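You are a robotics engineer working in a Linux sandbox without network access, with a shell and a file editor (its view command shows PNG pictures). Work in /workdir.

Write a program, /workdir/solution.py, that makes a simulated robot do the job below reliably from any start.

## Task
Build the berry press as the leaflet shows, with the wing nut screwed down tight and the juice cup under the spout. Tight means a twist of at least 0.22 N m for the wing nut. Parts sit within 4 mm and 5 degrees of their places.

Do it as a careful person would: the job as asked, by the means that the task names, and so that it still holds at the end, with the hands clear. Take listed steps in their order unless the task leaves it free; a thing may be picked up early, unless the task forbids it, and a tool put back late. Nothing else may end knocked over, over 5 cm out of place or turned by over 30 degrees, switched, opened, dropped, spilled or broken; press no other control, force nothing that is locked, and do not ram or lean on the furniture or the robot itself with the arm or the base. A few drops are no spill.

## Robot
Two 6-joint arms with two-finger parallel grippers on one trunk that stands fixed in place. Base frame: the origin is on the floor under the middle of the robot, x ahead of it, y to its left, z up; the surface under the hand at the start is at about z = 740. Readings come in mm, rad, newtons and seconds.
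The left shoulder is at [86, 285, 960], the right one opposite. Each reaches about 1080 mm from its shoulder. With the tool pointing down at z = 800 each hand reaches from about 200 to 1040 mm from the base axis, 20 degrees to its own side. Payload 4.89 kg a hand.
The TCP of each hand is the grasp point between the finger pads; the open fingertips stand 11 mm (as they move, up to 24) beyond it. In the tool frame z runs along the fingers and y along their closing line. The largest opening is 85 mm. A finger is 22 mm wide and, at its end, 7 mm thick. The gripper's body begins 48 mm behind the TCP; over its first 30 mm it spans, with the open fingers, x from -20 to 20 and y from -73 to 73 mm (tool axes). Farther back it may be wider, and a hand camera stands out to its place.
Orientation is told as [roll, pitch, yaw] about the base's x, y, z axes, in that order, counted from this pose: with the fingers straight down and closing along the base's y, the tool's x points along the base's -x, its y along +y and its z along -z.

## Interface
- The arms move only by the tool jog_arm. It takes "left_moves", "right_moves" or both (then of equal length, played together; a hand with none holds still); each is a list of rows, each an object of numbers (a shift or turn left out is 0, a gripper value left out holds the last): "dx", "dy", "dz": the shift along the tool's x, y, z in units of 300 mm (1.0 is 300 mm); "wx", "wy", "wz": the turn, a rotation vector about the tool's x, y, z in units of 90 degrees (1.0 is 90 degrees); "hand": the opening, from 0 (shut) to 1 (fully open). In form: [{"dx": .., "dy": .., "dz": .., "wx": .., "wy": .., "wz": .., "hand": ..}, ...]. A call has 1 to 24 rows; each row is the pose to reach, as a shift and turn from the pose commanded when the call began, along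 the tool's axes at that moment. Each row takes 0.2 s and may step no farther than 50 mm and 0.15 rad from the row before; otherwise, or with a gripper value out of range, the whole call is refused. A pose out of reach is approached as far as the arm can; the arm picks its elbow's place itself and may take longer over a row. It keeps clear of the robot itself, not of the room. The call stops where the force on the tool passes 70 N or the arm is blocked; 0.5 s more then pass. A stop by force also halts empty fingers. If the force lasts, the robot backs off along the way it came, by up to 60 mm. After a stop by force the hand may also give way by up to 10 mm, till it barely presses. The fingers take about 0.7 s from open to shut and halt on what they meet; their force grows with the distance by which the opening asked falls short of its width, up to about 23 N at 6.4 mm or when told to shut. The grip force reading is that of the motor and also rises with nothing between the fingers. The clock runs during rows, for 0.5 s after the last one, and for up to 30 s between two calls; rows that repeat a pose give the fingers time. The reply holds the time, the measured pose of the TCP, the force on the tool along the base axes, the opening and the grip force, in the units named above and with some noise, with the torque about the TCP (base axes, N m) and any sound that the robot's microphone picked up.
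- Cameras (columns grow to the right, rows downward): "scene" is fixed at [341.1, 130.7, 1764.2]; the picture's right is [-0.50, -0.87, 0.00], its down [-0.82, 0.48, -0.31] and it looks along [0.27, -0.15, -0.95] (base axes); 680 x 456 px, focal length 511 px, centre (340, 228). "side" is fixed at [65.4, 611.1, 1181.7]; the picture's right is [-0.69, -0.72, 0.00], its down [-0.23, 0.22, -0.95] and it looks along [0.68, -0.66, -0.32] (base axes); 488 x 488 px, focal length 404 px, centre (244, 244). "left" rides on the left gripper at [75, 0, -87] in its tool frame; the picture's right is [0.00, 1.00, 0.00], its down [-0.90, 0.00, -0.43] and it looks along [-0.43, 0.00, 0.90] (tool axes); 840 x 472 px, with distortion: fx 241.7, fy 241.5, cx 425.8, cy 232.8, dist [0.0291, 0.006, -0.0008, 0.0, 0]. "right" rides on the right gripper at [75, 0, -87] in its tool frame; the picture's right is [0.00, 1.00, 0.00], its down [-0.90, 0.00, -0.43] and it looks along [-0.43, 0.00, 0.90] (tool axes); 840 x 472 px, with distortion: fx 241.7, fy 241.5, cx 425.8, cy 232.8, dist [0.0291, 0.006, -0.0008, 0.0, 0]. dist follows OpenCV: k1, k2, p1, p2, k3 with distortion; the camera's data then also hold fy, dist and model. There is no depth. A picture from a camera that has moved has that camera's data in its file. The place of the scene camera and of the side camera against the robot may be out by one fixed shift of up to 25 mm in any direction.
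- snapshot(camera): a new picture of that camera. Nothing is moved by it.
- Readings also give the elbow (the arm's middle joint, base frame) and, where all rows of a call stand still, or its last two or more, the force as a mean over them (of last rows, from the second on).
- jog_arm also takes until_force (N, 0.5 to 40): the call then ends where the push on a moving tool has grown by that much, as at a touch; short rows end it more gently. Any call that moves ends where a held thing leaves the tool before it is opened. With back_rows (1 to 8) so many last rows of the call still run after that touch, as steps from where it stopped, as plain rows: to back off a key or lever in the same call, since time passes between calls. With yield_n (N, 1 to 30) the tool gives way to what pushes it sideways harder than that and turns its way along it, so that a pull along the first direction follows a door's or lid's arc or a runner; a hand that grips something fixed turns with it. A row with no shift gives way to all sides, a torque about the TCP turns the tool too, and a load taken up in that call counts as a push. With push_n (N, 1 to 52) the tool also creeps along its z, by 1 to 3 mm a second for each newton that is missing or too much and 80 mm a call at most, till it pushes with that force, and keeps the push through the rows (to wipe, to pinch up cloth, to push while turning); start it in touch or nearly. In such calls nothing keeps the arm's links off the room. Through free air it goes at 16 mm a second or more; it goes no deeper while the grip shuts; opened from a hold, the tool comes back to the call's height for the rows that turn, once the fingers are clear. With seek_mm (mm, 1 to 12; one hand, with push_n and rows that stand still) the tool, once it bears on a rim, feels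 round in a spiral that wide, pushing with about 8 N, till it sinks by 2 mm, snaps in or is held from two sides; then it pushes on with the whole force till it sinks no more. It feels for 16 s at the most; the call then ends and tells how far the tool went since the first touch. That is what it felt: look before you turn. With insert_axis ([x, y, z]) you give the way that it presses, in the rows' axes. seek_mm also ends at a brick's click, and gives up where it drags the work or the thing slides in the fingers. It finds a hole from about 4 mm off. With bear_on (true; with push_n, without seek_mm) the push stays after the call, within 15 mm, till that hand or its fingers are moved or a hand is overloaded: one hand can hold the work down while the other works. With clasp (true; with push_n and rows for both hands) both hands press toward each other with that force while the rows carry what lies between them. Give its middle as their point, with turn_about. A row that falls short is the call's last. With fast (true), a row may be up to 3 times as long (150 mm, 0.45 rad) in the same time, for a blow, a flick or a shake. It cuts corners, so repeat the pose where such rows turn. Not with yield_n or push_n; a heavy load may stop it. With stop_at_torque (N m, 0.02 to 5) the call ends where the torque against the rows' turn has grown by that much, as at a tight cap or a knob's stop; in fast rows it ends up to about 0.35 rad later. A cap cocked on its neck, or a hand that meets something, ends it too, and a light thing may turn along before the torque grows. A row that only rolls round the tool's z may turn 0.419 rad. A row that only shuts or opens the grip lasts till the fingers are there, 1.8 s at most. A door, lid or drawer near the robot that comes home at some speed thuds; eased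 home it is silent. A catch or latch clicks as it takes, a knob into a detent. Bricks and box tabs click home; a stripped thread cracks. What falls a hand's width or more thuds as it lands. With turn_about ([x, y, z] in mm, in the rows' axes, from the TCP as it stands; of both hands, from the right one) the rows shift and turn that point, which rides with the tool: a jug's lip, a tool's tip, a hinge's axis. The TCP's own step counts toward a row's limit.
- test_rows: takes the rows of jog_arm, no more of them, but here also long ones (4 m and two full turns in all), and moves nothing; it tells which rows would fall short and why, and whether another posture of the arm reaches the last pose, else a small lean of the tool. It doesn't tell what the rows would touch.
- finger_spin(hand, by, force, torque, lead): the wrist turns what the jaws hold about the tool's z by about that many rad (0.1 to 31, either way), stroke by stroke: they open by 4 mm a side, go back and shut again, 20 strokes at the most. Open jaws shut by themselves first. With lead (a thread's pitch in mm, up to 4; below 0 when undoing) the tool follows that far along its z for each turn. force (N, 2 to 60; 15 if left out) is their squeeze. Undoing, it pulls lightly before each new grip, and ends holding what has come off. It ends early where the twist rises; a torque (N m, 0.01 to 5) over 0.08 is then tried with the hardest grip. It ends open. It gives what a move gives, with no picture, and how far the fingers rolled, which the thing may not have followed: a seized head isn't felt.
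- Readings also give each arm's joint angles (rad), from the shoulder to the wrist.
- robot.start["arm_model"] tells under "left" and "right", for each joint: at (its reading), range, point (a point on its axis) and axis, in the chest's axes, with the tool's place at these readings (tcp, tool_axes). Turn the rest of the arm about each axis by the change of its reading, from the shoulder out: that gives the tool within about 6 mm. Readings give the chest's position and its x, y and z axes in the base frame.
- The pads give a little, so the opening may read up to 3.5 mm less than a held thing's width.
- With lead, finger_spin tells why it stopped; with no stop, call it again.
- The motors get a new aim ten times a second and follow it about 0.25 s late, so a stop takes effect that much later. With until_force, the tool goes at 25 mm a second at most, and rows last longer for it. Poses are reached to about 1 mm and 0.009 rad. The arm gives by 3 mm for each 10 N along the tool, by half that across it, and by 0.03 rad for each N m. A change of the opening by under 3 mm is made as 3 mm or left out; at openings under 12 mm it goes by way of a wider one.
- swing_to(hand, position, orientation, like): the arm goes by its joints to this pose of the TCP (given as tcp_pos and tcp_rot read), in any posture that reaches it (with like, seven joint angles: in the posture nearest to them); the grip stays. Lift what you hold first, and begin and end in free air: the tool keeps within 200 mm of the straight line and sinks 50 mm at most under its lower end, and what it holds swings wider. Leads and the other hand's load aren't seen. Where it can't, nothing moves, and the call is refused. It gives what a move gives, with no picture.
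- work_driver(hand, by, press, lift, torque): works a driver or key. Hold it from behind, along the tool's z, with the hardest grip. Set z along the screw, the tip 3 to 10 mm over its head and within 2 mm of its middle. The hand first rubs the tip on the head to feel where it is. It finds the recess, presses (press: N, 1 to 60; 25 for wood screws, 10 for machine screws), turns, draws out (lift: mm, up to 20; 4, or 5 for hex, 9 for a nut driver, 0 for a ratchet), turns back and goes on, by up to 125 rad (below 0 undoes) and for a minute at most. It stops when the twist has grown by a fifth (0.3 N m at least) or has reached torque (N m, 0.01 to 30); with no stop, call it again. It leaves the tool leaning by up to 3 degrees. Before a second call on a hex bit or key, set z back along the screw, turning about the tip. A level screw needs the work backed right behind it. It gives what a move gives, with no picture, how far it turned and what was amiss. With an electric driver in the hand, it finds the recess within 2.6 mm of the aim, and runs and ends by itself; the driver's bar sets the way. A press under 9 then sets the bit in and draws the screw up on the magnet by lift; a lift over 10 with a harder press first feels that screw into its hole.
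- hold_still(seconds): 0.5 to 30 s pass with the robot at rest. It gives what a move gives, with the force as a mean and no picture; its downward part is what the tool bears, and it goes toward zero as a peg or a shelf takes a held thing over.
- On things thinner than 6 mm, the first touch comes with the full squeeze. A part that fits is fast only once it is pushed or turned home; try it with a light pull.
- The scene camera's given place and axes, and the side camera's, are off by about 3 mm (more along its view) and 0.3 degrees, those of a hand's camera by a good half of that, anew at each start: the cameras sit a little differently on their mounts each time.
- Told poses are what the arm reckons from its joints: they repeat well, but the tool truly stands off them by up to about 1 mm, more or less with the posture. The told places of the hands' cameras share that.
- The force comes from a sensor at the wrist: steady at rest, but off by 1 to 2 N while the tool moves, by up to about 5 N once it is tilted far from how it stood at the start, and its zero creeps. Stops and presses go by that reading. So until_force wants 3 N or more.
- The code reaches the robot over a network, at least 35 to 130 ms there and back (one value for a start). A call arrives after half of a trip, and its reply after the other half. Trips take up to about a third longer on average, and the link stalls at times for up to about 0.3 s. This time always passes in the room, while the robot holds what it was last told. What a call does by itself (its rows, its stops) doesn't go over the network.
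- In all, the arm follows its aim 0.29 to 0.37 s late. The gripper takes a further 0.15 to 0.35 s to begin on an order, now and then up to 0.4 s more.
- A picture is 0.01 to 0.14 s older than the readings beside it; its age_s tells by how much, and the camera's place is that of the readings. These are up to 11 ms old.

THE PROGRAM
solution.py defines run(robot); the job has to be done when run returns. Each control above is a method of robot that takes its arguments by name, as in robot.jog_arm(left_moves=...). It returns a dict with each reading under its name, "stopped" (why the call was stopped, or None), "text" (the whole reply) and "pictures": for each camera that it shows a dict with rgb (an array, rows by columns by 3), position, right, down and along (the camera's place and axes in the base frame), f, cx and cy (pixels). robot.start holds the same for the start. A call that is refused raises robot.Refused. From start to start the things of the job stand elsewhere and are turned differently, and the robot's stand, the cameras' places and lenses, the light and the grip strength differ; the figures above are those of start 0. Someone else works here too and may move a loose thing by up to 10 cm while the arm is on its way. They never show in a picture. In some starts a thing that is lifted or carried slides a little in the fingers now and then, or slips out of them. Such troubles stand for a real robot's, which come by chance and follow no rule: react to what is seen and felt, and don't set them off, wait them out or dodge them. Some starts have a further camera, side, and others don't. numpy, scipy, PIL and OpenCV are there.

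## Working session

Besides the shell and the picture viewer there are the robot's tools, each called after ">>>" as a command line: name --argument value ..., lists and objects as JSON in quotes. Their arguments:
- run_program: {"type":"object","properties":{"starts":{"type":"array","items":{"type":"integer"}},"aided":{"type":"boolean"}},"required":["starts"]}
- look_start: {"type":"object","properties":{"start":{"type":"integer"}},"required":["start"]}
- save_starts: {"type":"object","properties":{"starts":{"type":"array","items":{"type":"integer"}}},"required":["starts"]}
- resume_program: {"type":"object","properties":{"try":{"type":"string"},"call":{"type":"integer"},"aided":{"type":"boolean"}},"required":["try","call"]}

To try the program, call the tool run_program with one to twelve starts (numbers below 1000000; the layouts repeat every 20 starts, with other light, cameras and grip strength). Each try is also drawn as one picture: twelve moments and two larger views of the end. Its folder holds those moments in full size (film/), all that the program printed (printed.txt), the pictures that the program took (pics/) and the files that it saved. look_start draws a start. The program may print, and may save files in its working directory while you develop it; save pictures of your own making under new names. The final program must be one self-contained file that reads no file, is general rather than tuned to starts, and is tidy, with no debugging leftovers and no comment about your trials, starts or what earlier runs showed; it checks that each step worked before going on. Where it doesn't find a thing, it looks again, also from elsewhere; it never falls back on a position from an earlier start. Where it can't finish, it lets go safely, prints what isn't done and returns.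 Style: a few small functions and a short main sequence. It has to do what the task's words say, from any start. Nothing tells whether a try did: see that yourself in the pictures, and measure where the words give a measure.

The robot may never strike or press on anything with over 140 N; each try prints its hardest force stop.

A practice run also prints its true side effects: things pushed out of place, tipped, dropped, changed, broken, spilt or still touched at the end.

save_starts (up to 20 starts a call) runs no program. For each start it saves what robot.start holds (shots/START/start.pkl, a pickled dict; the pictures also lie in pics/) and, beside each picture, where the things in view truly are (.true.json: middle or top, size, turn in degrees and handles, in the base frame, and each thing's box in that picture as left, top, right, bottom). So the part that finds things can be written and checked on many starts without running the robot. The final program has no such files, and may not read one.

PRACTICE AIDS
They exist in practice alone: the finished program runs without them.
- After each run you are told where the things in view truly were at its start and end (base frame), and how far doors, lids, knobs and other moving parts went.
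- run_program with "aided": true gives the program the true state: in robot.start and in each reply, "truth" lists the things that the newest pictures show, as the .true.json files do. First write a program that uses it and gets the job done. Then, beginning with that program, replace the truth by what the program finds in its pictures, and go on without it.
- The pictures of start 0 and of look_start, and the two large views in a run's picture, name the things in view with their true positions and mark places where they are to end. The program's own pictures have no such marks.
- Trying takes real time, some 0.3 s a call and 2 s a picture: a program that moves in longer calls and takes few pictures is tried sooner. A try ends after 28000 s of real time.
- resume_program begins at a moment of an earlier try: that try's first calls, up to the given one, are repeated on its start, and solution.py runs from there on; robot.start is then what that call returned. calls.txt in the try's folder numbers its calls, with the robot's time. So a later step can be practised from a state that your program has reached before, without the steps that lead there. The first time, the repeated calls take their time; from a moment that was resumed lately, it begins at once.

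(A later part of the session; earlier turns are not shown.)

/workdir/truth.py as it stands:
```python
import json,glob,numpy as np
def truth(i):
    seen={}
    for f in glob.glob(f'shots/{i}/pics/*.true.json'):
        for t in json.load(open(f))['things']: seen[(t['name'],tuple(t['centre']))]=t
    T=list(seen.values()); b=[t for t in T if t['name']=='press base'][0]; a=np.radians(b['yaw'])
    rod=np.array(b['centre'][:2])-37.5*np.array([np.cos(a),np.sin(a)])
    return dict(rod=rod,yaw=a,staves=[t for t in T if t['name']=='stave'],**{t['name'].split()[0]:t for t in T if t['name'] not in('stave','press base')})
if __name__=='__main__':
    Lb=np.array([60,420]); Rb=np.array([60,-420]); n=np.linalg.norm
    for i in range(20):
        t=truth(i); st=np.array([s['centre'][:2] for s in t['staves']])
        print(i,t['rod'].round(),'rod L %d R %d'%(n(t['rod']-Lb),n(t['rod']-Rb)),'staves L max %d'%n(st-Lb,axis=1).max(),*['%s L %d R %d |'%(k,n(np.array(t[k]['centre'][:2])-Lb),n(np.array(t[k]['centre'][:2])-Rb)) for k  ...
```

```bash
cd /workdir && cat src/d_job.py
```

```text
# ---------------------------------------------------------------- the bench

class Bench:
    """The two arms, and what is known of the things on the table."""

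    def __init__(self, robot):
        self.left, self.right = Arm(robot, "left"), Arm(robot, "right")
        self.arm = self.left  # the one at work
        self.press = self.rack = None
        self.sockets = list(SOCKETS)  # those of the rack that still hold a stave
        self.bodies = [cylinder(6, FLOOR, ROD_TOP)]  # what stands on the press and hides it
        self.vacated = []  # flat places that parts were taken from
        self.tight = False

    def place(self, x, y, z):
        """A point by its offset from the rod and its height over the table."""
        return np.array([self.press[0, 3] + x, self.press[1, 3] + y, TABLE + z])

    def park(self, arm):
        home = frame((480, 540 * arm.side, CLEAR + 30))
        if apart(arm.pose, home) > 10:
            arm.rise(CLEAR)
            arm.move(home)

    def use(self, arm):
        self.park(self.right if arm is self.left else self.left)
        self.arm = arm

    def travel(self, goal, opening=None, within=3.0):
        """Takes the working hand up, across and down; over the rod, if the way leads near it."""
        arm = self.arm
        near = gap(self.press[:2, 3], arm.pose[:2, 3], goal[:2, 3]) < 190
        height = max(CLEAR if near else 890, min(arm.pose[2, 3], goal[2, 3]))
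        if arm.origin is not None:
            height = max(height, CLEAR - 25 - (arm.load[2, 3] if near else 150))
        arm.rise(height)
        over = shifted(goal, max(height - goal[2, 3], 0) * UP)
        if over[2, 3] > goal[2, 3] + 1:
            arm.move(over, opening=opening)
        arm.move(goal, opening=opening, within=within)

    def hide_press(self, view, pose):
        view.hide(apply(pose, cylinder(95, 74, 76)), TABLE + 50)
        for body in self.bodies:
            view.hide(apply(pose, body))

    def track_press(self, view):
        """Fits the press anew in this view."""
        cover = view.cover
        self.hide_press(view, self.press)
        pose = best_fit(view, press_shape, [fit([view], press_shape, self.press)], 0.5)
        if pose is None:
            view.cover = cover
            pose = find_press(view)
            if pose is not None:
                self.press = pose
            raise Trouble("the press is not where it was")
        self.press = pose

    def overlooks(self):
        """Views of the press from above, each from another side."""
        arm = self.arm
        for turn in (0, 0.9, -0.9):
            if turn or apart(arm.pose, self.press) > 80:
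                self.travel(upright(self.place(0, 0, CLEAR - TABLE), arm.bearing(self.press) + turn))
            arm.rise(CLEAR)
            view = arm.look()
            self.track_press(view)
            yield view


def gap(point, start, end):
    """How near a straight way comes to a point."""
    way = end - start
    return norm(start + way * np.clip((point - start) @ way / max(way @ way, 1e-9), 0, 1) - point)


def survey_press(bench):
    """Finds the press, and learns from it how each hand's camera sits on its mount."""
    bench.use(bench.left)
    for x, y in ((680, 170), (780, 100), (600, 300), (560, 0), (800, 330)):
        bench.left.rise(CLEAR)
        bench.left.move(frame((x, y, CLEAR + 50)), opening=85)
        bench.press = find_press(bench.left.look())
        if bench.press is not None:
            break
    else:
        raise Trouble("the press is not in sight")
    for arm in (bench.left, bench.right):
        bench.use(arm)
        views = []
        for turn, back, z in ((0, 60, 350), (1.1, 30, 285), (-1.1, 30, 285), (-0.1, 20, 285)):
            yaw = arm.bearing(bench.press) + turn
            bench.travel(upright(bench.place(-back * np.cos(yaw), -back * np.sin(yaw), z), yaw), 85)
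            views.append(arm.look())
            bench.hide_press(views[-1], bench.press)
        pose = slide(views[0], press_shape, bench.press, 6)
        for _ in range(2):
            pose = fit(views, press_shape, pose, reaches=(5, 4, 3, 2, 1.5, 1.2), calibrate=True)
            turns = [pose @ upright((0, 0, 0), k * np.pi / 6) for k in range(12 if arm is bench.left else 1)]
            pose = max(turns, key=lambda turn: sum(quality(view, press_shape, turn) for view in views))
        bench.press = pose
        if min(quality(view, press_shape, bench.press) for view in views) < 0.5:
            raise Trouble("the views of the press do not agree")


# ---------------------------------------------------------------- taking a part

def grip_on(kind, pitch):
    """The hand's pose on a part, in the part's frame, when the hand leans back by the pitch."""
    tip, sin, cos = fingertip(kind.width), np.sin(pitch), np.cos(pitch)
    return frame(((9 - tip) * sin, -61 * (kind is HOOP), kind.clear + tip * cos + 8 * sin), (0, -pitch, 0))


def jaw_opening(kind):
    return kind.width + (26 if kind is HOOP else 18)


def hand_points(kind):
    """Points on the outside of the open gripper and its camera, the fingertips first."""
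    half, tip = jaw_opening(kind) / 2, fingertip(kind.width)
    rims = [(9, half, -tip), (9, half + 10, -tip), (11, half + 15, 22 - tip), (12, half + 30, 49 - tip), (40, 70, 70)]
    points = [(x * a, y * b, z) for x, y, z in rims for a in (-1, 0, 1) for b in (-1, 1)]
    return np.array(points + list(product((-100, -55), (-25, 25), (65,))))


def crowding(view, points, obstacles):
    """How deep these points would reach into the obstacles, the tray or the table."""
    depth = sum(np.minimum(radius + 6 - norm(points[:, :2] - pose[:2, 3], axis=1), pose[2, 3] + height + 4 - points[:, 2])
                .clip(0).sum() for pose, radius, height in obstacles)
    red, green, _ = sample(view.image, view.project(points * (1, 1, 0) + (TABLE + 6) * UP)).T ** 2
    return depth + (np.where(red > 1.08 * green, TRAY, TABLE) + 1 - points[:, 2]).clip(0).sum()


def grips(arm, kind, pose, pitches):
    """The hand poses on the part that the arm reaches, each with how awkward it is."""
    turns = np.arange(0, 2 * np.pi, np.pi / 12)
    if kind is NUT:
        turns = turns[abs(wrap(turns, np.pi)) < 0.55]
    for turn, pitch in product(turns, pitches):
        hand = pose @ upright((0, 0, 0), turn) @ grip_on(kind, pitch)
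        if arm.reaches(hand) and arm.reaches(shifted(hand, 60 * UP)):
            yield hand, 25 * pitch + 3 * abs(yaw_of(hand) - yaw_of(arm.pose)) + 12 * (kind is NUT) * abs(wrap(turn, np.pi))


def parts_in_view(bench):
    """A view, and the loose parts in it; what lies behind the press is a drawing on the leaflet."""
    view = bench.arm.look()
    bench.hide_press(view, bench.press)
    view.hide(apply(bench.press, cylinder(95, 74, ROD_TOP)))
    corner = bench.place(160, -280, 0)
    return view, [(kind, pose) for kind, pose in find_parts(view) if (pose[:2, 3] < corner[:2]).any()]


def locate(bench, kind):
    """Looks for a loose part of this kind: over the tray first, then all round the press.

    A second view from aside has to confirm it.
    """
    spots = [(-55, -420), (105, -420), (-55, -270), (105, -270), (-55, -560), (105, -560), (-130, -100)]
    spots = [(x, y, 285) for x, y in spots + [(-100, 120), (100, 150), (-100, 330), (100, 330)]]
    spots += [(x, y, 200) for y in (-300, -450, -600) for x in (-120, 0, 105)]
    for x, y, z in spots:
        bench.use(bench.right if y < 0 else bench.left)
        bench.travel(frame(bench.place(x, y, z)), 85)
        view, parts = parts_in_view(bench)
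        poses = [pose for found, pose in parts if found is kind]
        if poses:
            bench.travel(frame(bench.place(x - 20, y + np.copysign(70, poses[0][1, 3] - view.tool[1, 3]), z)))
            views = [view, bench.arm.look()]
            for pose in (settle(views, kind, pose) for pose in poses):
                if min(likeness(view, kind, pose) for view in views) > 0.6:
                    return pose
    raise Trouble(f"no {kind.name} is in sight")


def pick(bench, kind, pose, pitches):
    """Takes up the part seen at this pose, looking ever closer in case it is moved."""
    arm = bench.arm
    yaw = arm.bearing(pose)
    z = 900 if apart(pose, bench.press) > 250 else CLEAR
    bench.travel(upright((*pose[:2, 3], z), yaw) @ frame((45, 0, 0)), 85)
    overhead, parts = parts_in_view(bench)
    pose = min((at for found, at in parts if found is kind), key=lambda at: apart(at, pose), default=pose)
    obstacles = [(at, found.radius, found.height) for found, at in parts if apart(at, pose) > 15]
    obstacles += [(bench.press, 100, 80), (bench.press, 72, ROD_TOP + 20)]
    for look in range(2):
        options = grips(arm, kind, pose, pitches)
        options = [(cost + crowding(overhead, apply(hand, hand_points(kind)), obstacles), hand) for hand, cost in options]
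        if not options:
            raise Trouble(f"the {kind.name} is out of reach")
        hand = min(options, key=lambda option: option[0])[1]
        arm.move(shifted(hand, (58 - kind.clear) * pose[:3, 2]), opening=jaw_opening(kind), within=1.0)
        if look == 0:
            pose = find_again([overhead, arm.look()], kind, pose)
    if arm.feel(hand, 5):
        arm.move(shifted(arm.pose, 1.5 * UP))
    now = find_again([arm.look()], kind, pose)
    if apart(now, pose) > 5:
        raise Trouble(f"the {kind.name} has moved")
    arm.take(pose, kind.width)
    if norm(tilt_of(pose)) < 0.01 and kind.radius > 40:
        bench.vacated.append(pose)
    if apart(pose, bench.press) < 128 + kind.radius:  # out from under the spout or the rim
        arm.move(shifted(arm.pose, 3 * UP))
        arm.feel(shifted(arm.pose, 25 * (pose - bench.press)[:3, 3] * (1, 1, 0) / apart(pose, bench.press)), 5)
    arm.move(shifted(arm.pose, 25 * pose[:3, 2]), arm.holding((*apply(arm.held, 45 * UP)[:2], LOW), yaw_of(arm.pose)))


def carry(bench, kind, at, yaw):
    """Brings a part to a place; low, where it cannot fall far, unless the press is in the way."""
    arm, rod = bench.arm, bench.press[:2, 3]
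    low = arm.holding((*at[:2], LOW), yaw)
    hand = np.vstack([apply(pose, hand_points(kind)) for pose in arm.path([low], 20)])
    if gap(rod, arm.held[:2, 3], at[:2]) < 128 + kind.radius or norm(hand[:, :2] - rod, axis=1).min() < 85:
        return bench.travel(arm.holding(at, yaw))
    arm.move(low)
    arm.move(arm.holding(at, yaw))


def set_down(bench, hand):
    """Lowers the load at this pose of the hand until it stands, and lets it go."""
    arm = bench.arm
    bench.travel(shifted(hand, 35 * UP), within=0.7)
    arm.feel(shifted(hand, -2 * UP), 4)
    arm.release(min(arm.width + 16, 85))
    arm.move(shifted(arm.pose, 50 * UP))


def fetch(bench, kind, at, heading):
    """Gets a part into a hand that reaches this place; heading gives an arm's yaw there.

    What only the right hand reaches is first set down nearer, if only the left one can deliver it.
    """
    pose = locate(bench, kind)
    choice = PITCHES[2:] if kind is CUP else PITCHES
    for ferried in (False, True):
        for arm in (bench.right, bench.left):
            pitches = [p for p in choice if arm.reaches(arm.holding(at, heading(arm), inv(grip_on(kind, p))))]
            if norm(pose[:2, 3] - arm.base[:2]) < 960 + 80 * (arm is bench.right) and any(grips(arm, kind, pose, pitches)):
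                bench.use(arm)
                return pick(bench, kind, pose, pitches)
        if ferried or not bench.vacated:
            raise Trouble(f"neither hand can take the {kind.name} to its place")
        bench.use(bench.right)
        pick(bench, kind, pose, PITCHES)
        pose = bench.vacated[0]
        set_down(bench, bench.right.holding(pose[:3, 3], 0))


# ---------------------------------------------------------------- fitting a part

def check_load(bench, kind):
    """Sees, in one picture, how the part lies in the fingers and where the press stands."""
    arm, shape = bench.arm, part_shape(kind)
    view = arm.look()
    pads = arm.pose @ frame((0, 0, -15))
    rolls = np.arange(-0.05, 0.26, 0.05) if kind is HOOP else [0]
    slips = [np.r_[-drop * UP, arm.pose[:3, :2] @ (-roll, pitch)]
             for drop, roll, pitch in product(range(-2, 13, 2), rolls, np.arange(-0.15, 0.16, 0.05))]
    guesses = [nudged(pads, slip) @ inv(pads) @ arm.held for slip in slips]
    guess = max(guesses, key=lambda p: quality(view, shape, p, 0.15) - 0.3 * norm(tilt_of(p)))
    pose = best_fit(view, shape, [fit([view], shape, guess, (1.5, 1.5, 1.5, 0.03, 0.03, 0.05 * (kind is NUT)))], 0.4)
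    if pose is not None:
        arm.load = inv(arm.pose) @ pose
    if kind is not HOOP:
        arm.load[1, 3] = 0
        view.hide(apply(arm.held, cylinder(kind.radius + 1, 0, kind.height)))
    else:
        for piece in hoop_pieces(0):
            view.hide(apply(arm.held, piece))
    bench.track_press(view)


def feed(arm, at, yaw, rim, end):
    """Lowers the load past a rim to the end height; where it lands on the rim, tries a little aside."""
    rings = [(0, 0)] + [(r, a) for r, count in ((1.4, 6), (2.8, 10)) for a in np.arange(count) * 2 * np.pi / count]
    for radius, way in rings:
        x, y = at[0] + radius * np.cos(way), at[1] + radius * np.sin(way)
        arm.move(arm.holding((x, y, max(rim + 5, arm.held[2, 3])), yaw), within=0.8)
        for force in (5, 6, 7, 8, 8):
            if not arm.feel(arm.holding((x, y, end), yaw), force) or arm.held[2, 3] < min(end + 10, rim - 4):
                return
            if arm.held[2, 3] > rim - 4:
                break
        arm.move(shifted(arm.pose, 5 * UP))
    raise Trouble("the part does not go in")


def stack(bench, kind, seat):
    """Brings a round part down over the rod, to its seat or as far as the hand can follow it."""
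    rim = TABLE + (STAVE_TOP if kind is HOOP else ROD_TOP)
    fetch(bench, kind, bench.place(0, 0, ROD_TOP + 8), lambda arm: arm.bearing(bench.press))
    arm = bench.arm
    yaw = arm.bearing(bench.press)
    beside = (140 + kind.radius) * np.array([0.77, -0.64])
    carry(bench, kind, apply(bench.press, (*beside, ROD_TOP + 30)), yaw)
    arm.move(arm.holding(bench.place(0, 0, ROD_TOP + 30), yaw))
    check_load(bench, kind)
    start = arm.holding(bench.place(0, 0, rim - TABLE + 8), yaw)
    arm.move(start)
    lowest = LOWEST - (start[2, 3] - rim - 8)
    feed(arm, bench.press[:2, 3], yaw, rim, max(TABLE + seat - 1, lowest))
    arm.release(kind.width + 17)


def see_seated(view, kind, goal):
    """Tells whether the part is seen to sit on the rod at this goal."""
    view.hide(apply(goal, cylinder(6.5, kind.rings[0][1], TABLE + ROD_TOP + 1 - goal[2, 3])))
    shape = part_shape(kind) if kind is NUT else top_shape(kind)
    turns = np.arange(-0.32, 0.33, 0.08) if kind is NUT else [0]
    guesses = [goal @ upright(rise * UP, turn) for rise, turn in product(range(-4, 13, 2), turns)]
    guess = max(guesses, key=lambda pose: quality(view, shape, pose, 0.15))
    pose = best_fit(view, shape, [fit([view], shape, guess, (1, 1, 2, 0.03, 0.03, 0.05 * (kind is NUT)))], 0.42 if kind is NUT else 0.46)
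    return (pose is not None and apart(pose, goal) < 3 and abs(pose - goal)[2, 3] < 4 + kind.radius / 15
            and norm(tilt_of(pose)) < 0.08)


def stacked(bench, kind, seat):
    for view in bench.overlooks():
        if see_seated(view, kind, upright(bench.place(0, 0, seat), yaw_of(bench.arm.parted))):
            bench.bodies += hoop_pieces(seat) if kind is HOOP else [cylinder(kind.foot + 1, seat, seat + kind.rings[0][1])]
            return True
    return False


# ---------------------------------------------------------------- the staves

def pocket(number):
    """A stave's pose in this pocket of the press, counted from the spout."""
    return upright((0, 0, 0), number * np.pi / 6) @ upright((POCKET_RADIUS, 0, STAVE_TOP - STAVE[2]), np.pi / 2)


def locate_rack(bench):
    for x, y in ((30, 230), (-80, 300), (110, 300), (30, 420)):
        bench.travel(frame(bench.place(x, y, CLEAR - TABLE + 30)), 85)
        bench.rack = find_rack(bench.arm.look(), bench.sockets)
        if bench.rack is not None:
            return
    raise Trouble("the rack is not in sight")


def take_stave(bench):
    arm = bench.arm
    if not bench.sockets:
        raise Trouble("no stave is left in the rack")
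    if bench.rack is None:
        locate_rack(bench)
    socket, grip = frame((*bench.sockets[0], 0)), frame((0, 0, STAVE[2] + 8))
    bench.travel(bench.rack @ socket @ grip @ frame((0, 0, 28)), 28)
    view, shape = arm.look(), rack_shape(bench.sockets)
    bench.rack = best_fit(view, shape, [fit([view], shape, bench.rack, (2, 2, 0, 0, 0, 0.01))], 0.35)
    if bench.rack is None:
        raise Trouble("the rack has moved")
    stave = see_stave(view, bench.rack @ socket, 4, 0.3)
    stave = bench.rack @ socket if stave is None else stave  # where the picture is unclear, the jaws will tell
    arm.move(stave @ grip @ frame((0, 0, 24)), within=1.0)
    if arm.feel(stave @ grip, 5):
        raise Trouble("the fingers met something beside the stave")
    bench.sockets.pop(0)
    arm.take(stave, STAVE[1])
    arm.load = frame((arm.load[0, 3], 0, arm.load[2, 3]), (0, Rotation.from_matrix(arm.load[:3, :3]).as_rotvec()[1], 0))


def carry_round(bench, goal, yaw, radius):
    """Carries a stave low, outside the ring of pockets, to the side of the press where its goal lies."""
    arm, here = bench.arm, bench.arm.held
    low, high = TRAY + 40, TABLE + FLOOR + 18
    first = np.arctan2(*(here - bench.press)[1::-1, 3])
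    sweep = wrap(np.arctan2(*(goal - bench.press)[1::-1, 3]) - first)
    way = [(*here[:2, 3], low), (here[0, 3], bench.press[1, 3] + 140, low)] if here[1, 3] > bench.press[1, 3] + 165 else []
    way += [(*(way[-1][:2] if way else here[:2, 3]), high)]
    arm.move(arm.holding(way[0], yaw_of(arm.pose)))
    goals = [arm.holding(at, yaw_of(arm.pose)) for at in way[1:]]
    for share in np.linspace(0, 1, int(abs(sweep) / 0.3) + 2):
        angle = first + share * sweep
        at = bench.place(radius * np.cos(angle), radius * np.sin(angle), high - TABLE)
        goals.append(arm.holding(at, yaw_of(arm.pose) + share * (yaw - yaw_of(arm.pose))))
    arm.move(*goals)


def sink_stave(arm, at, yaw):
    """Lowers the stave into its pocket, stirring it if it catches in the funnel; tells whether it is in."""
    rim = TABLE + FLOOR
    arm.move(arm.holding((*at, rim + 18), yaw), within=0.9)
    end = arm.holding((*at, LOWEST + arm.load[2, 3]), yaw)
    if arm.feel(end, 5) and arm.held[2, 3] > rim - 6:
        caught = arm.held[2, 3]
        stir = [np.r_[min(a, 2.5) * np.cos(a), min(a, 2.5) * np.sin(a), -4, 0, 0, 0] for a in np.arange(1, 19) * np.pi / 6]
        arm.jog(stir + [np.r_[0, 0, -4, 0, 0, 0]] * 2)
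        if caught - arm.held[2, 3] < 2.5:
            if abs(caught - rim) < 7:
                arm.load = arm.load @ frame((0, 0, rim - 0.5 - arm.held[2, 3]))
            return False
        arm.feel(shifted(arm.pose, (LOWEST - arm.pose[2, 3]) * UP), 6)
    return arm.held[2, 3] < rim - 4.5


def set_stave(bench, number):
    """Takes a stave from the rack, carries it round the press and stands it in a pocket."""
    bench.use(bench.left)
    take_stave(bench)
    arm, outside = bench.arm, pocket(number) @ frame((0, -22, 40))
    yaw = wrap(yaw_of(bench.press @ outside), np.pi)
    carry_round(bench, bench.press @ outside, yaw, POCKET_RADIUS + 22)
    for attempt in range(8):
        view = arm.look()
        arm.load = inv(arm.pose) @ see_held_stave(view, arm.held)
        view.hide(apply(arm.held, box(STAVE + 2)))
        bench.track_press(view)
        goal = bench.press @ pocket(number)
        aside = 1.3 * (attempt > 1) * np.array([np.cos(2.4 * attempt), np.sin(2.4 * attempt)])
        if sink_stave(arm, goal[:2, 3] + aside, yaw + wrap(yaw_of(goal) - yaw, np.pi)):
            return arm.release(18)
        arm.move(shifted(arm.pose, 24 * UP))
        arm.move(arm.holding((bench.press @ outside)[:3, 3], yaw))
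    raise Trouble("the stave does not go in")


def stave_set(bench, number):
    for view in bench.overlooks():
        goal = bench.press @ pocket(number)
        pose = see_stave(view, goal, 8, 0.55)
        if pose is not None and apart(pose, goal) < 3.5:
            bench.bodies.append(apply(pocket(number) @ frame((0, 0, 22)), box(STAVE + (2, 2, -22))))
            return True
    return False


# ---------------------------------------------------------------- the nut and the cup

def screw_down(bench):
    """Turns the nut by half turns until it bears on the washer, then draws it tight."""
    arm = bench.left
    arm.parted = bench.arm.parted
    bench.use(arm)
    next(bench.overlooks())
    last = arm.bearing(bench.press) - np.pi / 2
    yaw = last + (yaw_of(arm.parted) - last - 0.2) % np.pi + 0.2
    hub = bench.place(0, 0, SEAT_NUT + 28.5)
    arm.move(upright((*hub[:2], CLEAR), yaw), opening=85)
    for stroke in range(20):
        arm.move(upright(hub, yaw), within=0.7)
        zero = arm.twist
        arm.grip(0)
        if abs(arm.width - NUT.width) > 4:
            arm.release(85)
            raise Trouble("the jaws did not close on the hub of the nut")
        turn = np.linspace(0, last - yaw, int((yaw - last) / 0.26) + 2)[1:]
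        if arm.jog([np.r_[0, 0, 0, 0, 0, angle] for angle in turn], push_n=3, stop_at_torque=0.12):
            break
        arm.release(85)
        arm.jog([np.r_[0, 0, 0, 0, 0, angle] for angle in np.linspace(0, np.pi, 10)[1:]])
        yaw = last + np.pi
    for _ in range(40):
        if abs(arm.twist - zero) >= TIGHT:
            bench.tight = True
            break
        arm.jog([np.r_[0, 0, 0, 0, 0, -0.03]] * 2)
    arm.release(85)


def screwed_down(bench):
    return bench.tight and stacked(bench, NUT, SEAT_NUT)


def set_cup(bench):
    """Slides the cup in under the spout."""
    def heading(arm):
        inward = yaw_of(bench.press @ upright((0, 0, 0), np.pi))
        return np.clip(arm.bearing(bench.press), inward - 0.4, inward + 0.4)

    def hand(distance, z):
        return bench.arm.holding(apply(bench.press, (distance, 0, z)), heading(bench.arm))

    fetch(bench, CUP, apply(bench.press, (CUP_DISTANCE + 21, 0, 60)), heading)
    arm = bench.arm
    carry(bench, CUP, apply(bench.press, (CUP_DISTANCE + 40, 0, 130)), heading(arm))
    check_load(bench, CUP)
    arm.move(hand(CUP_DISTANCE + 22, 40), within=0.7)
    for distance, z in ((22, 15), (13, 9.5), (0, 8)):
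        if arm.feel(hand(CUP_DISTANCE + distance, z), 4):
            arm.move(hand(CUP_DISTANCE + 22, 16))
            raise Trouble("the cup met something on its way in")
    arm.move(hand(CUP_DISTANCE, 8), within=0.5)
    arm.feel(hand(CUP_DISTANCE, TONGUE - 3), 3, 2)
    arm.release(72)
    arm.move(shifted(arm.pose, bench.press[:3, :3] @ (12, 0, 50)))
    arm.move(shifted(arm.pose, bench.press[:3, :3] @ (25, 0, 70)))


def cup_set(bench):
    arm = bench.arm
    goal = bench.press @ frame((CUP_DISTANCE, 0, TONGUE))
    if apart(arm.pose, goal) > 60:
        bench.travel(upright(apply(goal, (40, 0, 160)), arm.bearing(goal)))
    view, shape = arm.look(), part_shape(CUP)
    bench.track_press(view)
    goal = bench.press @ frame((CUP_DISTANCE, 0, TONGUE))
    pose = best_fit(view, shape, [fit([view], shape, slide(view, shape, goal, 8))], 0.45)
    return pose is not None and apart(pose, goal) < 3.5


# ---------------------------------------------------------------- the job

def let_go(bench):
    """Puts back what the working hand still holds."""
    if bench.arm.origin is not None:
        set_down(bench, bench.arm.origin)


def achieve(bench, do, done, *arguments):
    """Makes several attempts at a step, and tells whether it is then seen to be done."""
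    for _ in range(ATTEMPTS):
        try:
            try:
                do(bench, *arguments)
            except Trouble as trouble:
                print(f"Trouble: {trouble}")
                let_go(bench)
            if done(bench, *arguments):
                return True
        except Trouble as trouble:
            print(f"Trouble: {trouble}")
    return False


def run(robot):
    bench = Bench(robot)
    steps = [("finding the press", survey_press, lambda bench: bench.press is not None)]
    steps += [("pressing board", stack, stacked, BOARD, FLOOR)]
    steps += [(f"stave {k + 1}", set_stave, stave_set, n) for k, n in enumerate((6, 5, 7, 4, 8, 3, 9, 2, 10, 1, 11, 0))]
    steps += [("hoop", stack, stacked, HOOP, SEAT_HOOP)]
    steps += [(f"spacer {k + 1}", stack, stacked, SPACER, FLOOR + BOARD.height + k * SPACER.height) for k in range(3)]
    steps += [("washer", stack, stacked, WASHER, SEAT_NUT - WASHER.height),
              ("wing nut", stack, stacked, NUT, SEAT_NUT + 10),
              ("tightening the nut", screw_down, screwed_down),
              ("juice cup", set_cup, cup_set)]
    while steps and achieve(bench, *steps[0][1:]):
        steps.pop(0)
    for arm in (bench.left, bench.right):
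        bench.park(arm)
    print("Not done: " + ", ".join(step[0] for step in steps) if steps else "The press is built.")
```

```bash
cd /workdir && cat t15.py t16.py t_lib.py t8.py x_drop.py x_exp.py; cat o1.txt o2.txt; ls runs | tail -60
```

```text
exec(open('t10.py').read().split("if __name__")[0])
ORDER=(6,5,7,4,8,3,9,2,10,1,11,0)
def cases(pat='020'):
    for r in sorted(glob.glob(f'runs/{pat}_start*')):
        run=r.split('/')[-1]; L=open(r+'/notes.txt').read().split('\n')
        for i,l in enumerate(L):
            if 'DROP' not in l: continue
            ns=eval(re.search(r'(\[\d+(, \d+)+\])',l).group(1)); press,rack=[P(x) for x in re.findall(PAT,l)][1:]; left,done=map(int,l.split()[-2:])
            tr=[]
            for m in L[i+1:]:
                if 'stray' not in m: break
                tr.append(eval(m[m.index('{'):]))
            vs=[view(run,n) for n in ns]
            for v in vs:
                v.hide(apply(press,cylinder(97,74,76)),TABLE+60); v.hide(apply(press,cylinder(8,FLOOR,ROD_TOP)),9999)
                for k in ORDER[:done]: v.hide(apply(press@pocket(k)@frame((0,0,22)),box(STAVE+(6,6,-20))),9999)
                for s in SOCKETS[12-left:]: v.hide(apply(rack@frame((*s,20)),box(STAVE+(6,6,-18))),9999)
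            yield run,vs,press,rack,tr
def mark(v,ps,c,h=110,size=330):
    c=v.project(np.array(c,float)); x,y=int(np.clip(c[0]-h,0,840-2*h)),int(np.clip(c[1]-h,0,472-2*h))
    return cv2.resize(draw(v,[(fallen_shape,p,t) for p,t in ps],2,(x,y,x+2*h,y+2*h)),(size,size),interpolation=cv2.INTER_AREA)
if __name__=='__main__':
  ims=[]
  for run,vs,press,rack,tr in list(cases())[int(sys.argv[1]):int(sys.argv[2])]:
    t0=time.time(); F=np.array(find_fallen(vs,press[:2,3]+(0,80))); S=fallen_scores(vs,F); keep=[]
    for i in np.argsort(-S):
        if all(norm(F[i,:3,3]-F[j,:3,3])>25 for j in keep): keep.append(i)
    def d(p): return min([norm(p[:3,3]-t['centre']) for t in tr]+[99])
    print(run[4:],'%.0fs'%(time.time()-t0),len(tr),*['%.2f(%d,%d,%d t%d d%d)'%(S[i],*(F[i]-press)[:3,3],np.degrees(np.arccos(abs(F[i,2,2]))),d(F[i])) for i in keep[:4]],flush=True)
    ims.append(mark(vs[0],[(F[i],'%.2f'%S[i]) for i in keep[:4]],press[:3,3]+(0,90,30),130))
  while len(ims)%5: ims.append(ims[0]*0)
  cv2.imwrite(f'v/a{sys.argv[1]}.png',np.vstack([np.hstack(ims[i:i+5]) for i in range(0,len(ims),5)]))
exec(open('t10.py').read().split("if __name__")[0])
def odd(kinds):
    for r in sorted(glob.glob('runs/022_start*')):
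        run=r.split('/')[-1]; L=open(r+'/notes.txt').read().split('\n'); press=None
        for i,l in enumerate(L):
            if 'press_' in l and 'OK' in l: press=P(re.search(PAT,l).group(1))
            if 'ODD' in l and any(k in l for k in kinds):
                ns=[int(re.search(r' v(\d+)',m).group(1)) for m in L[i:i+3] if 'ODD' in m or 'more' in m]
                yield run,[k for k in KINDS if k.name in l][0],ns,P(re.search(PAT,l).group(1)),press
if __name__=='__main__':
    ims=[]
    for run,k,ns,d,press in odd(('nut','washer')):
        im=crop(run,ns[0],[],(*d[:2,3],745),75,2,270); cv2.putText(im,run[9:]+k.name[:3],(4,16),0,.55,(255,255,255)); ims.append(im)
    while len(ims)%6: ims.append(ims[0]*0)
    cv2.imwrite('v/a.png',np.vstack([np.hstack(ims[i:i+6]) for i in range(0,len(ims),6)]))
import sys,time,pickle,glob; sys.path.insert(0,'/workdir')
for f in sorted(glob.glob('/workdir/src/[a-f]_*.py')): exec(open(f).read())
from vt import grid
class FA:
    def __init__(s,p):
        s.pose=frame(p['tcp'][0],Rotation.from_matrix(p['tcp'][1]@np.diag([-1.,1,-1])).as_rotvec()); s.width=p.get('width',85); s.mount=np.eye(4)
def mk(p): return View(p,FA(p))
def draw(v,items,s=2,box=None):
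    im=cv2.resize(v.lens['rgb'][...,::-1],None,fx=s,fy=s,interpolation=cv2.INTER_CUBIC)
    for shape,pose,txt in items:
        st=v.outline(shape,pose)[0]
        if len(st):
            for q in (v.project(apply(pose,st[:,0]))+.5)*s-.5: cv2.circle(im,tuple(np.round(q).astype(int)),1 if s>1.9 else 0,(255,255,0),-1)
        q=v.project(pose[:3,3])*s; cv2.putText(im,txt,(int(q[0])-15,int(q[1])),0,.4,(255,255,255))
    return im if box is None else im[int(box[1]*s):int(box[3]*s),int(box[0]*s):int(box[2]*s)]
import json
from PIL import Image
class VA:
    def __init__(s,d): s.pose,s.width,s.mount,s.load=d['pose'],d['width'],d['mount'],d['load']
_VS={}
def view(run,n):
    if run not in _VS: _VS[run]={d['n']:dict(d,f=f[:-4]) for d,f in zip(pickle.load(open(f'runs/{run}/views.pkl','rb')),[f for f in sorted(glob.glob(f'runs/{run}/pics/*.png'),key=lambda f:int(f.split('/')[-1].split('_')[0])) if '/000_' not in f])}
    d=_VS[run][n]; f=d['f']; p=json.load(open(f+'.json')); p['rgb']=np.array(Image.open(f+'.png').convert('RGB'))
    return View(p,VA(d))
def fp(x): return None if x is None else '[%.1f %.1f %.1f y%.3f t%.3f,%.3f]' % (*x[:3, 3], yaw_of(x), *tilt_of(x)[:2])
def raw(run,n,s=1,box=None): return draw(view(run,n),[],s,box)
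exec(open('t_lib.py').read())
def crop(run,n,items,c,h=60,s=3,size=400):
    v=view(run,n); c=v.project(np.array(c,float)); x,y=int(np.clip(c[0]-h,0,840-2*h)),int(np.clip(c[1]-h,0,472-2*h))
    return cv2.resize(draw(v,items,s,(x,y,x+2*h,y+2*h)),(size,size),interpolation=cv2.INTER_AREA if 2*h*s>size else cv2.INTER_CUBIC)
if __name__=='__main__':
    N=part_shape(NUT)
    r='021_start23'
    a=[crop(r,397,[],(619,127,975),70),crop(r,397,[(N,upright((619.4,127.1,961.6),-.615),'')],(619,127,975),70),crop(r,411,[],(619,127,975),70),crop(r,502,[(N,upright((618,126.8,953.5),.252),'')],(619,127,975),70)]
    r='021_start10'
    b=[crop(r,136,[],(546.7,374.3,850),50),crop(r,194,[(stave_shape,upright((618.9,422.2,752),-.023),'')],(618.9,422.2,850),50),crop(r,141,[(stave_shape,upright((634,185.5,802),2.253),'')],(634,185,900),50),crop(r,197,[(stave_shape,upright((545,136.2,802),-1.4),'')],(545,136,900),50)]
    r='021_start19'; H=part_shape(HOOP)
    c=[cv2.resize(draw(view(r,n),[(H,frame((884.3,-79.3,752)),'')],2),(800,450)) for n in(263,266)]
    cv2.imwrite('v/a.png',np.vstack([np.hstack(a),np.hstack(b),np.hstack(c)]))

_D = {'k': None}
def _dropper(robot):
    jog = robot.jog_arm
    def call(**kw):
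        key = 'left_moves' if 'left_moves' in kw else 'right_moves'
        if _D['k'] is not None:
            rows = kw[key]
            if _D['k'] < len(rows) - 1:
                k = _D['k']; _D['k'] = None
                kw[key] = rows[:k] + [dict(r, hand=_D['open']) for r in rows[k:k + 4]]
                r = jog(**kw); r['stopped'] = 'the held thing left the tool'
                return r
            _D['k'] -= len(rows)
        return jog(**kw)
    robot.jog_arm = call

_D = {'k': None}
def _dropper(robot):
    jog = robot.jog_arm
    def call(**kw):
        key = 'left_moves' if 'left_moves' in kw else 'right_moves'
        if _D['k'] is not None:
            rows = kw[key]
            if _D['k'] < len(rows) - 1:
                k = _D['k']; _D['k'] = None
                kw[key] = rows[:k] + [dict(r, hand=_D['open']) for r in rows[k:k + 4]]
                r = jog(**kw); r['stopped'] = 'the held thing left the tool'
                return r
            _D['k'] -= len(rows)
        return jog(**kw)
    robot.jog_arm = call
def _run(robot):
    _dropper(robot)
    bench = Bench(robot)
    survey_press(bench)
    rng = np.random.default_rng(int(bench.press[0, 3] * 100))
    achieve(bench, stack, stacked, BOARD, FLOOR)
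    for kind, times in ((HOOP, 2), (SPACER, 4), (NUT, 4), (WASHER, 2), (CUP, 3), (SPACER, 4)):
        pose = None
        for t in range(times):
            try:
                if pose is None: pose = locate(bench, kind)
                bench.use(bench.right); arm = bench.right
                pick(bench, kind, pose, PITCHES[2:] if kind is CUP else PITCHES[:3])
                goal = bench.place(-30, -125 - kind.radius, ROD_TOP + 30)
                goal = pose[:3, 3] * (1, 1, 0) + (goal - pose[:3, 3]) * (1, 1, 0) * rng.uniform(0.1, 1) + goal[2] * UP
                arm.rise(CLEAR)
                rows = len(arm.path([arm.holding(goal, arm.bearing(bench.press))], 26, 2))
                _D.update(k=max(rows - 2, 0), open=min(kind.width + 14, 85) / 85)
                bench.travel(arm.holding(goal, arm.bearing(bench.press)))
                _D['k'] = None; arm.release(85)
            except Trouble as e:
                print(e)
                if 'slipped' not in str(e):
                    let_go(bench); pose = None
                    if 'in sight' in str(e): break
                    continue
            _D['k'] = None
            drop = arm.parted
            bench.travel(frame((min(drop[0, 3] + 45, 900), drop[1, 3], 960 if apart(drop, bench.press) > 250 else CLEAR)), 85)
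            view, parts = parts_in_view(bench)
            pose = min((p for k, p in parts if k is kind and apart(p, drop) < 70), key=lambda p: apart(p, drop), default=None)
            note('DROP', kind.name, _f(drop), _f(view), 'FOUND' if pose is not None else 'ODD', _f(pose))
            if pose is None:
                for dx, dy in ((20, 70), (20, -70)):
                    bench.travel(frame((min(drop[0, 3] + dx, 900), drop[1, 3] + dy, arm.pose[2, 3]))); note('   more', _f(arm.look()))
                if kind is not SPACER: break
start0 3s 0 0.73(-118,-223,9 t89 d99) 0.72(-49,-223,9 t89 d99) 0.70(68,-223,10 t89 d99) 0.56(-117,185,26 t89 d99)
start0 3s 1 0.72(39,-222,9 t89 d99) 0.71(-16,-222,10 t89 d99) 0.69(82,59,21 t80 d13) 0.67(-81,187,52 t21 d99)
start0 3s 7 0.61(-171,23,17 t81 d1) 0.60(-117,232,24 t89 d99) 0.57(-109,34,15 t88 d11) 0.56(-117,201,23 t87 d99)
start1 3s 1 0.72(-100,-208,12 t86 d99) 0.71(-129,-210,10 t89 d99) 0.51(27,29,69 t39 d99) 0.48(-82,141,10 t88 d94)
start1 3s 1 0.70(43,-208,11 t88 d99) 0.69(15,-208,11 t87 d99) 0.66(-50,124,210 t15 d99) 0.60(-35,134,104 t8 d99)
start1 3s 1 0.72(-65,-209,11 t87 d99) 0.58(22,-192,53 t48 d99) 0.57(-28,118,88 t2 d99) 0.49(-9,141,26 t89 d99)
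start12 2s 0 0.60(92,-191,53 t48 d99) 0.58(105,-207,38 t52 d99) 0.47(50,-123,124 t47 d99) 0.47(62,-138,108 t49 d99)
start12 3s 0 0.68(-23,-204,10 t89 d99) 0.67(-57,-205,9 t89 d99) 0.67(90,-204,9 t89 d99) 0.66(12,-205,9 t89 d99)
start12 3s 0 0.51(34,-28,195 t46 d99) 0.48(84,217,76 t6 d99) 0.48(49,-69,154 t49 d99) 0.42(27,183,129 t10 d99)
start15 3s 0 0.63(-218,18,85 t87 d99) 0.62(-219,293,85 t88 d99) 0.60(-218,151,90 t88 d99) 0.60(-218,120,91 t86 d99)
start15 3s 2 0.66(39,155,44 t88 d4) 0.53(20,-170,81 t76 d99) 0.47(15,-154,109 t49 d99) 0.46(13,125,48 t53 d38)
start15 3s 2 0.78(71,-230,9 t89 d99) 0.76(-45,-230,10 t89 d99) 0.73(-83,-229,10 t88 d99) 0.72(39,155,43 t87 d3)
start2 3s 1 0.82(-7,59,114 t31 d0) 0.69(-87,-211,9 t89 d99) 0.67(27,-210,9 t89 d99) 0.50(55,283,16 t87 d99)
start3 3s 1 0.78(-70,49,85 t89 d1) 0.67(77,-223,9 t89 d99) 0.67(-24,-223,10 t89 d99) 0.66(31,-221,10 t88 d99)
start4 3s 1 0.73(-2,136,63 t59 d2) 0.72(-27,-189,11 t88 d99) 0.69(6,-190,9 t89 d99) 0.68(57,-189,10 t88 d99)
start4 3s 2 0.78(37,139,24 t74 d3) 0.69(-2,136,64 t60 d3) 0.61(-50,126,156 t13 d99) 0.58(-47,118,189 t13 d99)
start4 3s 2 0.73(-2,138,60 t58 d2) 0.72(37,138,28 t86 d7) 0.46(-69,223,107 t31 d99) 0.46(34,223,36 t86 d85)
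start5 3s 0 0.82(104,137,53 t0 d99) 0.70(-28,-188,10 t89 d99) 0.69(6,-188,10 t88 d99) 0.69(101,-188,10 t89 d99)
start5 3s 1 0.82(104,137,59 t0 d99) 0.70(-25,-189,10 t89 d99) 0.68(4,-189,10 t89 d99) 0.66(87,-188,9 t89 d99)
start5 3s 1 0.85(-104,134,11 t87 d0) 0.83(106,138,54 t0 d99) 0.60(-92,-190,9 t89 d99) 0.54(-70,215,10 t89 d87)
start6 3s 1 0.66(-96,-200,16 t81 d99) 0.65(-65,-204,10 t88 d99) 0.62(-11,-204,10 t89 d99) 0.60(22,-197,42 t47 d99)
start6 3s 1 0.73(-17,75,117 t0 d99) 0.67(-59,-204,10 t89 d99) 0.57(-20,-224,37 t52 d99) 0.55(16,-193,53 t42 d99)
start6 3s 2 0.74(-109,146,37 t67 d2) 0.68(-54,-204,10 t89 d99) 0.67(-109,-204,9 t89 d99) 0.62(41,-202,12 t86 d99)
start7 3s 1 0.62(16,118,36 t77 d5) 0.53(-101,244,28 t89 d99) 0.46(124,-294,25 t82 d99) 0.45(-54,143,15 t88 d75)
start7 2s 2 0.82(131,40,8 t89 d3) 0.58(63,156,86 t25 d77) 0.57(66,174,58 t26 d76) 0.45(65,117,123 t31 d99)
start7 3s 3 0.79(131,40,8 t89 d3) 0.72(-53,-208,10 t89 d99) 0.72(59,-207,10 t89 d99) 0.72(-88,-208,9 t89 d99)
start8 3s 1 0.78(-46,110,18 t82 d5) 0.43(49,283,14 t85 d99) 0.43(69,-200,27 t89 d99) 0.42(212,88,13 t88 d99)
start8 3s 2 0.77(-50,109,19 t78 d6) 0.62(-41,-212,10 t89 d99) 0.61(-11,-212,10 t89 d99) 0.50(-56,199,58 t18 d99)
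start8 3s 2 0.58(44,-210,16 t88 d99) 0.58(15,111,162 t23 d99) 0.54(56,-192,42 t49 d99) 0.54(91,-212,10 t89 d99)
start9 3s 2 0.74(68,-204,12 t86 d99) 0.63(17,-125,108 t48 d99) 0.63(43,-173,64 t41 d99) 0.62(98,178,90 t22 d8)
start9 3s 2 0.70(81,-206,10 t89 d99) 0.62(87,-185,61 t44 d99) 0.61(99,177,91 t22 d9) 0.55(118,-209,12 t89 d99)
start9 3s 3 0.71(9,144,53 t64 d1) 0.62(84,-204,38 t53 d99) 0.61(47,-218,35 t55 d99) 0.60(102,184,75 t31 d8)
017_start1
017_start12
017_start15
017_start5
017_start7
018_start0
018_start5
018_start7
019_start0
019_start12
019_start5
019_start7
020_start0
020_start1
020_start12
020_start15
020_start2
020_start3
020_start4
020_start5
020_start6
020_start7
020_start8
020_start9
021_start1
021_start10
021_start17
021_start18
021_start19
021_start22
021_start23
021_start24
021_start26
021_start29
021_start31
021_start8
022_start0
022_start11
022_start13
022_start14
022_start15
022_start2
022_start3
022_start4
022_start5
022_start6
022_start7
022_start9
023_start100
023_start101
023_start102
023_start103
023_start104
023_start105
023_start106
023_start107
023_start108
023_start109
023_start110
023_start111
```

```bash
cd /workdir && cat t_mock.py t10.py; cat shots/0/*.true.json | head -c 3000; ls shots/0
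```

```text
"""kinematic dry run with perfect vision: catches code errors, row limits, reach and rod clearance"""
exec(open('t_lib.py').read())
from truth import truth
class Mock:
    class Refused(Exception): pass
    def __init__(s,i):
        s.start=pickle.load(open(f'shots/{i}/start.pkl','rb')); T=truth(i); s.t=0; s.calls=0; s.pics=0; s.worst=(99,None)
        s.pose={n:frame(s.start[n+'_tcp_pos']) for n in('left','right')}; s.w={'left':85,'right':85}; s.tw=0; s.rolls=0
        s.press=upright((*T['rod'],740),T['yaw']); s.rack=upright((*np.mean([t['centre'][:2] for t in T['staves']],0),752))
        rng=np.random.default_rng(i); P=[[HOOP,frame((*T['hoop']['centre'][:2],752))],[BOARD,frame((*T['pressing']['centre'][:2],752))]]
        for k in(SPACER,SPACER,SPACER,WASHER,NUT,CUP):
            while True:
                p=upright((T['rod'][0]+rng.uniform(-170,120),T['rod'][1]-rng.uniform(290,560),752),rng.uniform(-3,3))
                if all(apart(p,q)>k.radius+o.radius+15 for o,q in P): break
            P.append([k,p])
        s.parts=P; s.held=None
    def reply(s):
        r={'stopped':None,'time':s.t}
        for n,p in s.pose.items():
            r[n+'_tcp_pos']=p[:3,3].round(1); r[n+'_tcp_rot']=Rotation.from_matrix(p[:3,:3]).as_euler('xyz').round(3); r[n+'_grip_width']=s.w[n]; r[n+'_ft_torque']=[0,0,s.tw]
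        return r
    def jog_arm(s,left_moves=None,right_moves=None,**k):
        n='left' if left_moves else 'right'; rows=left_moves or right_moves; assert len(rows)<=24
        p0=prev=s.pose[n]; arm=getattr(B,n); stop=None
        for r in rows:
            v=np.array([r[a] for a in('dx','dy','dz','wx','wy','wz')])*[-300,300,-300,-np.pi/2,np.pi/2,-np.pi/2]; p=p0@frame(v[:3],v[3:]); h=inv(prev)@p
            assert norm(h[:3,3])<50 and (angle_of(h)<.15 or (not v[:5].any() and angle_of(h)<.419)),(norm(h[:3,3]),angle_of(h))
            assert arm.stretch(p)<813,arm.stretch(p); assert abs(wrap(yaw_of(p)-arm.bearing(p)))<2.8
            if 'hand' in r:
                assert 0<=r['hand']<=1
                if r['hand']>0:
                    s.w[n]=r['hand']*85
                    if s.held is not None and s.held[2]==n:
                        s.held[0][1]=p@s.held[1]; s.held[0][1][2,3]=752 if apart(s.held[0][1],s.press)>170 else 900; s.held=None
                else:
                    near=[q for q in s.parts if apart(q[1],p)<(70 if q[0] is HOOP else 15) and abs(q[1][2,3]-p[2,3])<60]
                    s.w[n]=near[0][0].width if near else 25 if p[2,3]>960 else 10
                    if near: s.held=(near[0],inv(p)@near[0][1],n)
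            for a in np.linspace(0,1,6):
                q=shifted(p,(prev[:3,3]-p[:3,3])*a); w=s.w[n]/2; t=fingertip(s.w[n])
                pts=apply(q,[(x,sg*y,z) for x in(-11,0,11) for sg in(-1,1) for y,z in((w,-t),(w+8,-t),(w+15,22-t))]+[(x,y,65) for x in(-100,-55) for y in(-25,0,25)])
                d=np.maximum(norm(pts[:,:2]-s.press[:2,3],axis=1)-6,pts[:,2]-976).min()
                if d<s.worst[0] and s.w[n]!=25: s.worst=(round(d,1),STEP[0])
            prev=p
        s.pose[n]=p; s.t+=.2*len(rows)+.65+(1 if len(rows)==1 else 0); s.calls+=1
        if 'stop_at_torque' in k:
            s.rolls+=1
            if s.rolls>12: stop='torque'
        elif s.rolls>12 and not k and len(rows)==2 and abs(rows[0]['wz'])>.01 and rows[0]['dz']==0: s.tw+=.04
        return {**s.reply(),'stopped':stop}
class V:
    def __init__(s,arm): s.arm=arm; s.cover=None; s.tool=arm.pose; R.pics+=1; R.t+=.4
    def hide(s,*a): pass
Arm.look=lambda arm:V(arm)
def fit(views,shape,pose,*a,**k): return pose
def slide(view,shape,pose,*a): return pose
def quality(view,shape,pose,*a):
    if shape is press_shape: return 1-abs(wrap(yaw_of(pose)-yaw_of(R.press)))
    return 1-(0.001*abs(pose[2,3]-WANT[0]) if WANT[0] else 0)
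WANT=[0]
def find_press(v): return R.press
def find_rack(v,s): return R.rack
def find_parts(v): return [(k,p) for k,p in R.parts if p[2,3]<800 and abs(p[0,3]-v.tool[0,3]+40)<130 and abs(p[1,3]-v.tool[1,3])<250]
def find_again(vs,k,p): return p
def check_load(b,k): R.pics+=1
def see_held_stave(v,p): return p
def see_stave(v,p,*a): return p
_tv=Bench.travel
def _travel(s,*a,**k):
    if sys._getframe(1).f_code.co_name=="carry": print("   high carry",STEP[0],fp(s.arm.held))
    return _tv(s,*a,**k)
Bench.travel=_travel
def settle(vs,k,p): return p
def likeness(v,k,p): return 1
_cr=crowding
def crowding(view,points,obstacles): return 0
_st=stacked
def stacked(b,k,seat): WANT[0]=740+seat; r=_st(b,k,seat); WANT[0]=0; return r
_B=Bench
def Bench(r):
    global B; B=_B(r); return B
_ach=achieve; STEP=[0]
def achieve(b,do,*a): STEP[0]=do.__name__+str([getattr(x,'name',x) for x in a[1:]]); return _ach(b,do,*a)
for i in map(int,sys.argv[1:]):
    R=Mock(i); t0=time.time(); run(R); print(i,'sim %.0f calls %d pics %d cpu %.1f'%(R.t,R.calls,R.pics,time.time()-t0),R.worst)
exec(open('t_lib.py').read())
import re
def P(s):
    a=s.strip('[]').split(); t=[float(x) for x in a[4][1:].split(',')]
    return frame([float(x) for x in a[:3]],(*t,0))@upright((0,0,0),float(a[3][1:]))
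PAT=r'(\[[-0-9. ]+ y[-0-9.]+ t[-0-9.,]+\])'
if __name__=='__main__':
  for run in [r.split('/')[-1] for r in sorted(glob.glob('runs/021_*'))]:
    L=open(f'runs/{run}/notes.txt').read().split('\n'); rack=None; socks=list(SOCKETS); o=[]; pk=[]; nut=[]; press=None
    for i,l in enumerate(L):
        m=re.search(r'fit v(\d+) (\S+) ([-0-9.]+) (OK|NO) '+PAT,l)
        if 'release' in l: rel=P(re.search(PAT,l).group(1))
        if ' load [' in l and 'take' not in l: load=P(re.search(PAT,l).group(1))
        if not m: continue
        p=P(m.group(5)); n=int(m.group(1))
        if m.group(2)=='press_': press=p
        if m.group(2)=='<lambd' and p[2,3]==752: rack=p
        if m.group(2)=='stave_' and p[2,3]==752:
            v=view(run,n); sh=rack_shape(socks); r=fit([v],sh,rack); e=r@frame((*socks[0],0)); s=see_stave(v,e,4,0)
            e0=rack@frame((*socks[0],0))
            o.append('%.2f/%.2f(%.0f,%.0f)'%(quality(v,sh,r,.15),quality(v,stave_shape,s,.15),*(s-e)[:2,3]))
            socks=socks[1:]+(socks[:1] if m.group(4)=='NO' else [])
        if m.group(2)=='stave_' and p[2,3]==802:
            v=view(run,n); c=v.colour(apply(p,rectangle(7,2,110,4,2)[:,0])); pk.append('%s%s:%.2f,%.2f'%(m.group(3),'' if m.group(4)=='OK' else '!',c[0]/c[1],c[1]/c[2]))
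        if m.group(2)=='shape' and 955<p[2,3]<970 and m.group(4)=='OK': nut.append('%s dyaw %.2f'%(m.group(3),wrap(yaw_of(p)-yaw_of(rel@load),np.pi)))
    print(run[4:],*o); print('    ',*pk); print('    ',nut)
pics
start.pklcat: 'shots/0/*.true.json': No such file or directory
```

```bash
cd /workdir && grep -h "DROP" runs/022_*/notes.txt | awk '{k=$4; o=($0~/ODD/)?"ODD":"FOUND"; c[k" "o]++} END{for(x in c) print x, c[x]}' | sort; sed -i "1a exec(open('t8.py').read().split('if __name__')[0])" t16.py; python3 t16.py
```

```text
cup FOUND 6
cup ODD 10
hoop FOUND 24
spacer FOUND 36
spacer ODD 33
washer FOUND 10
washer ODD 9
wing FOUND 15
wing ODD 8
```

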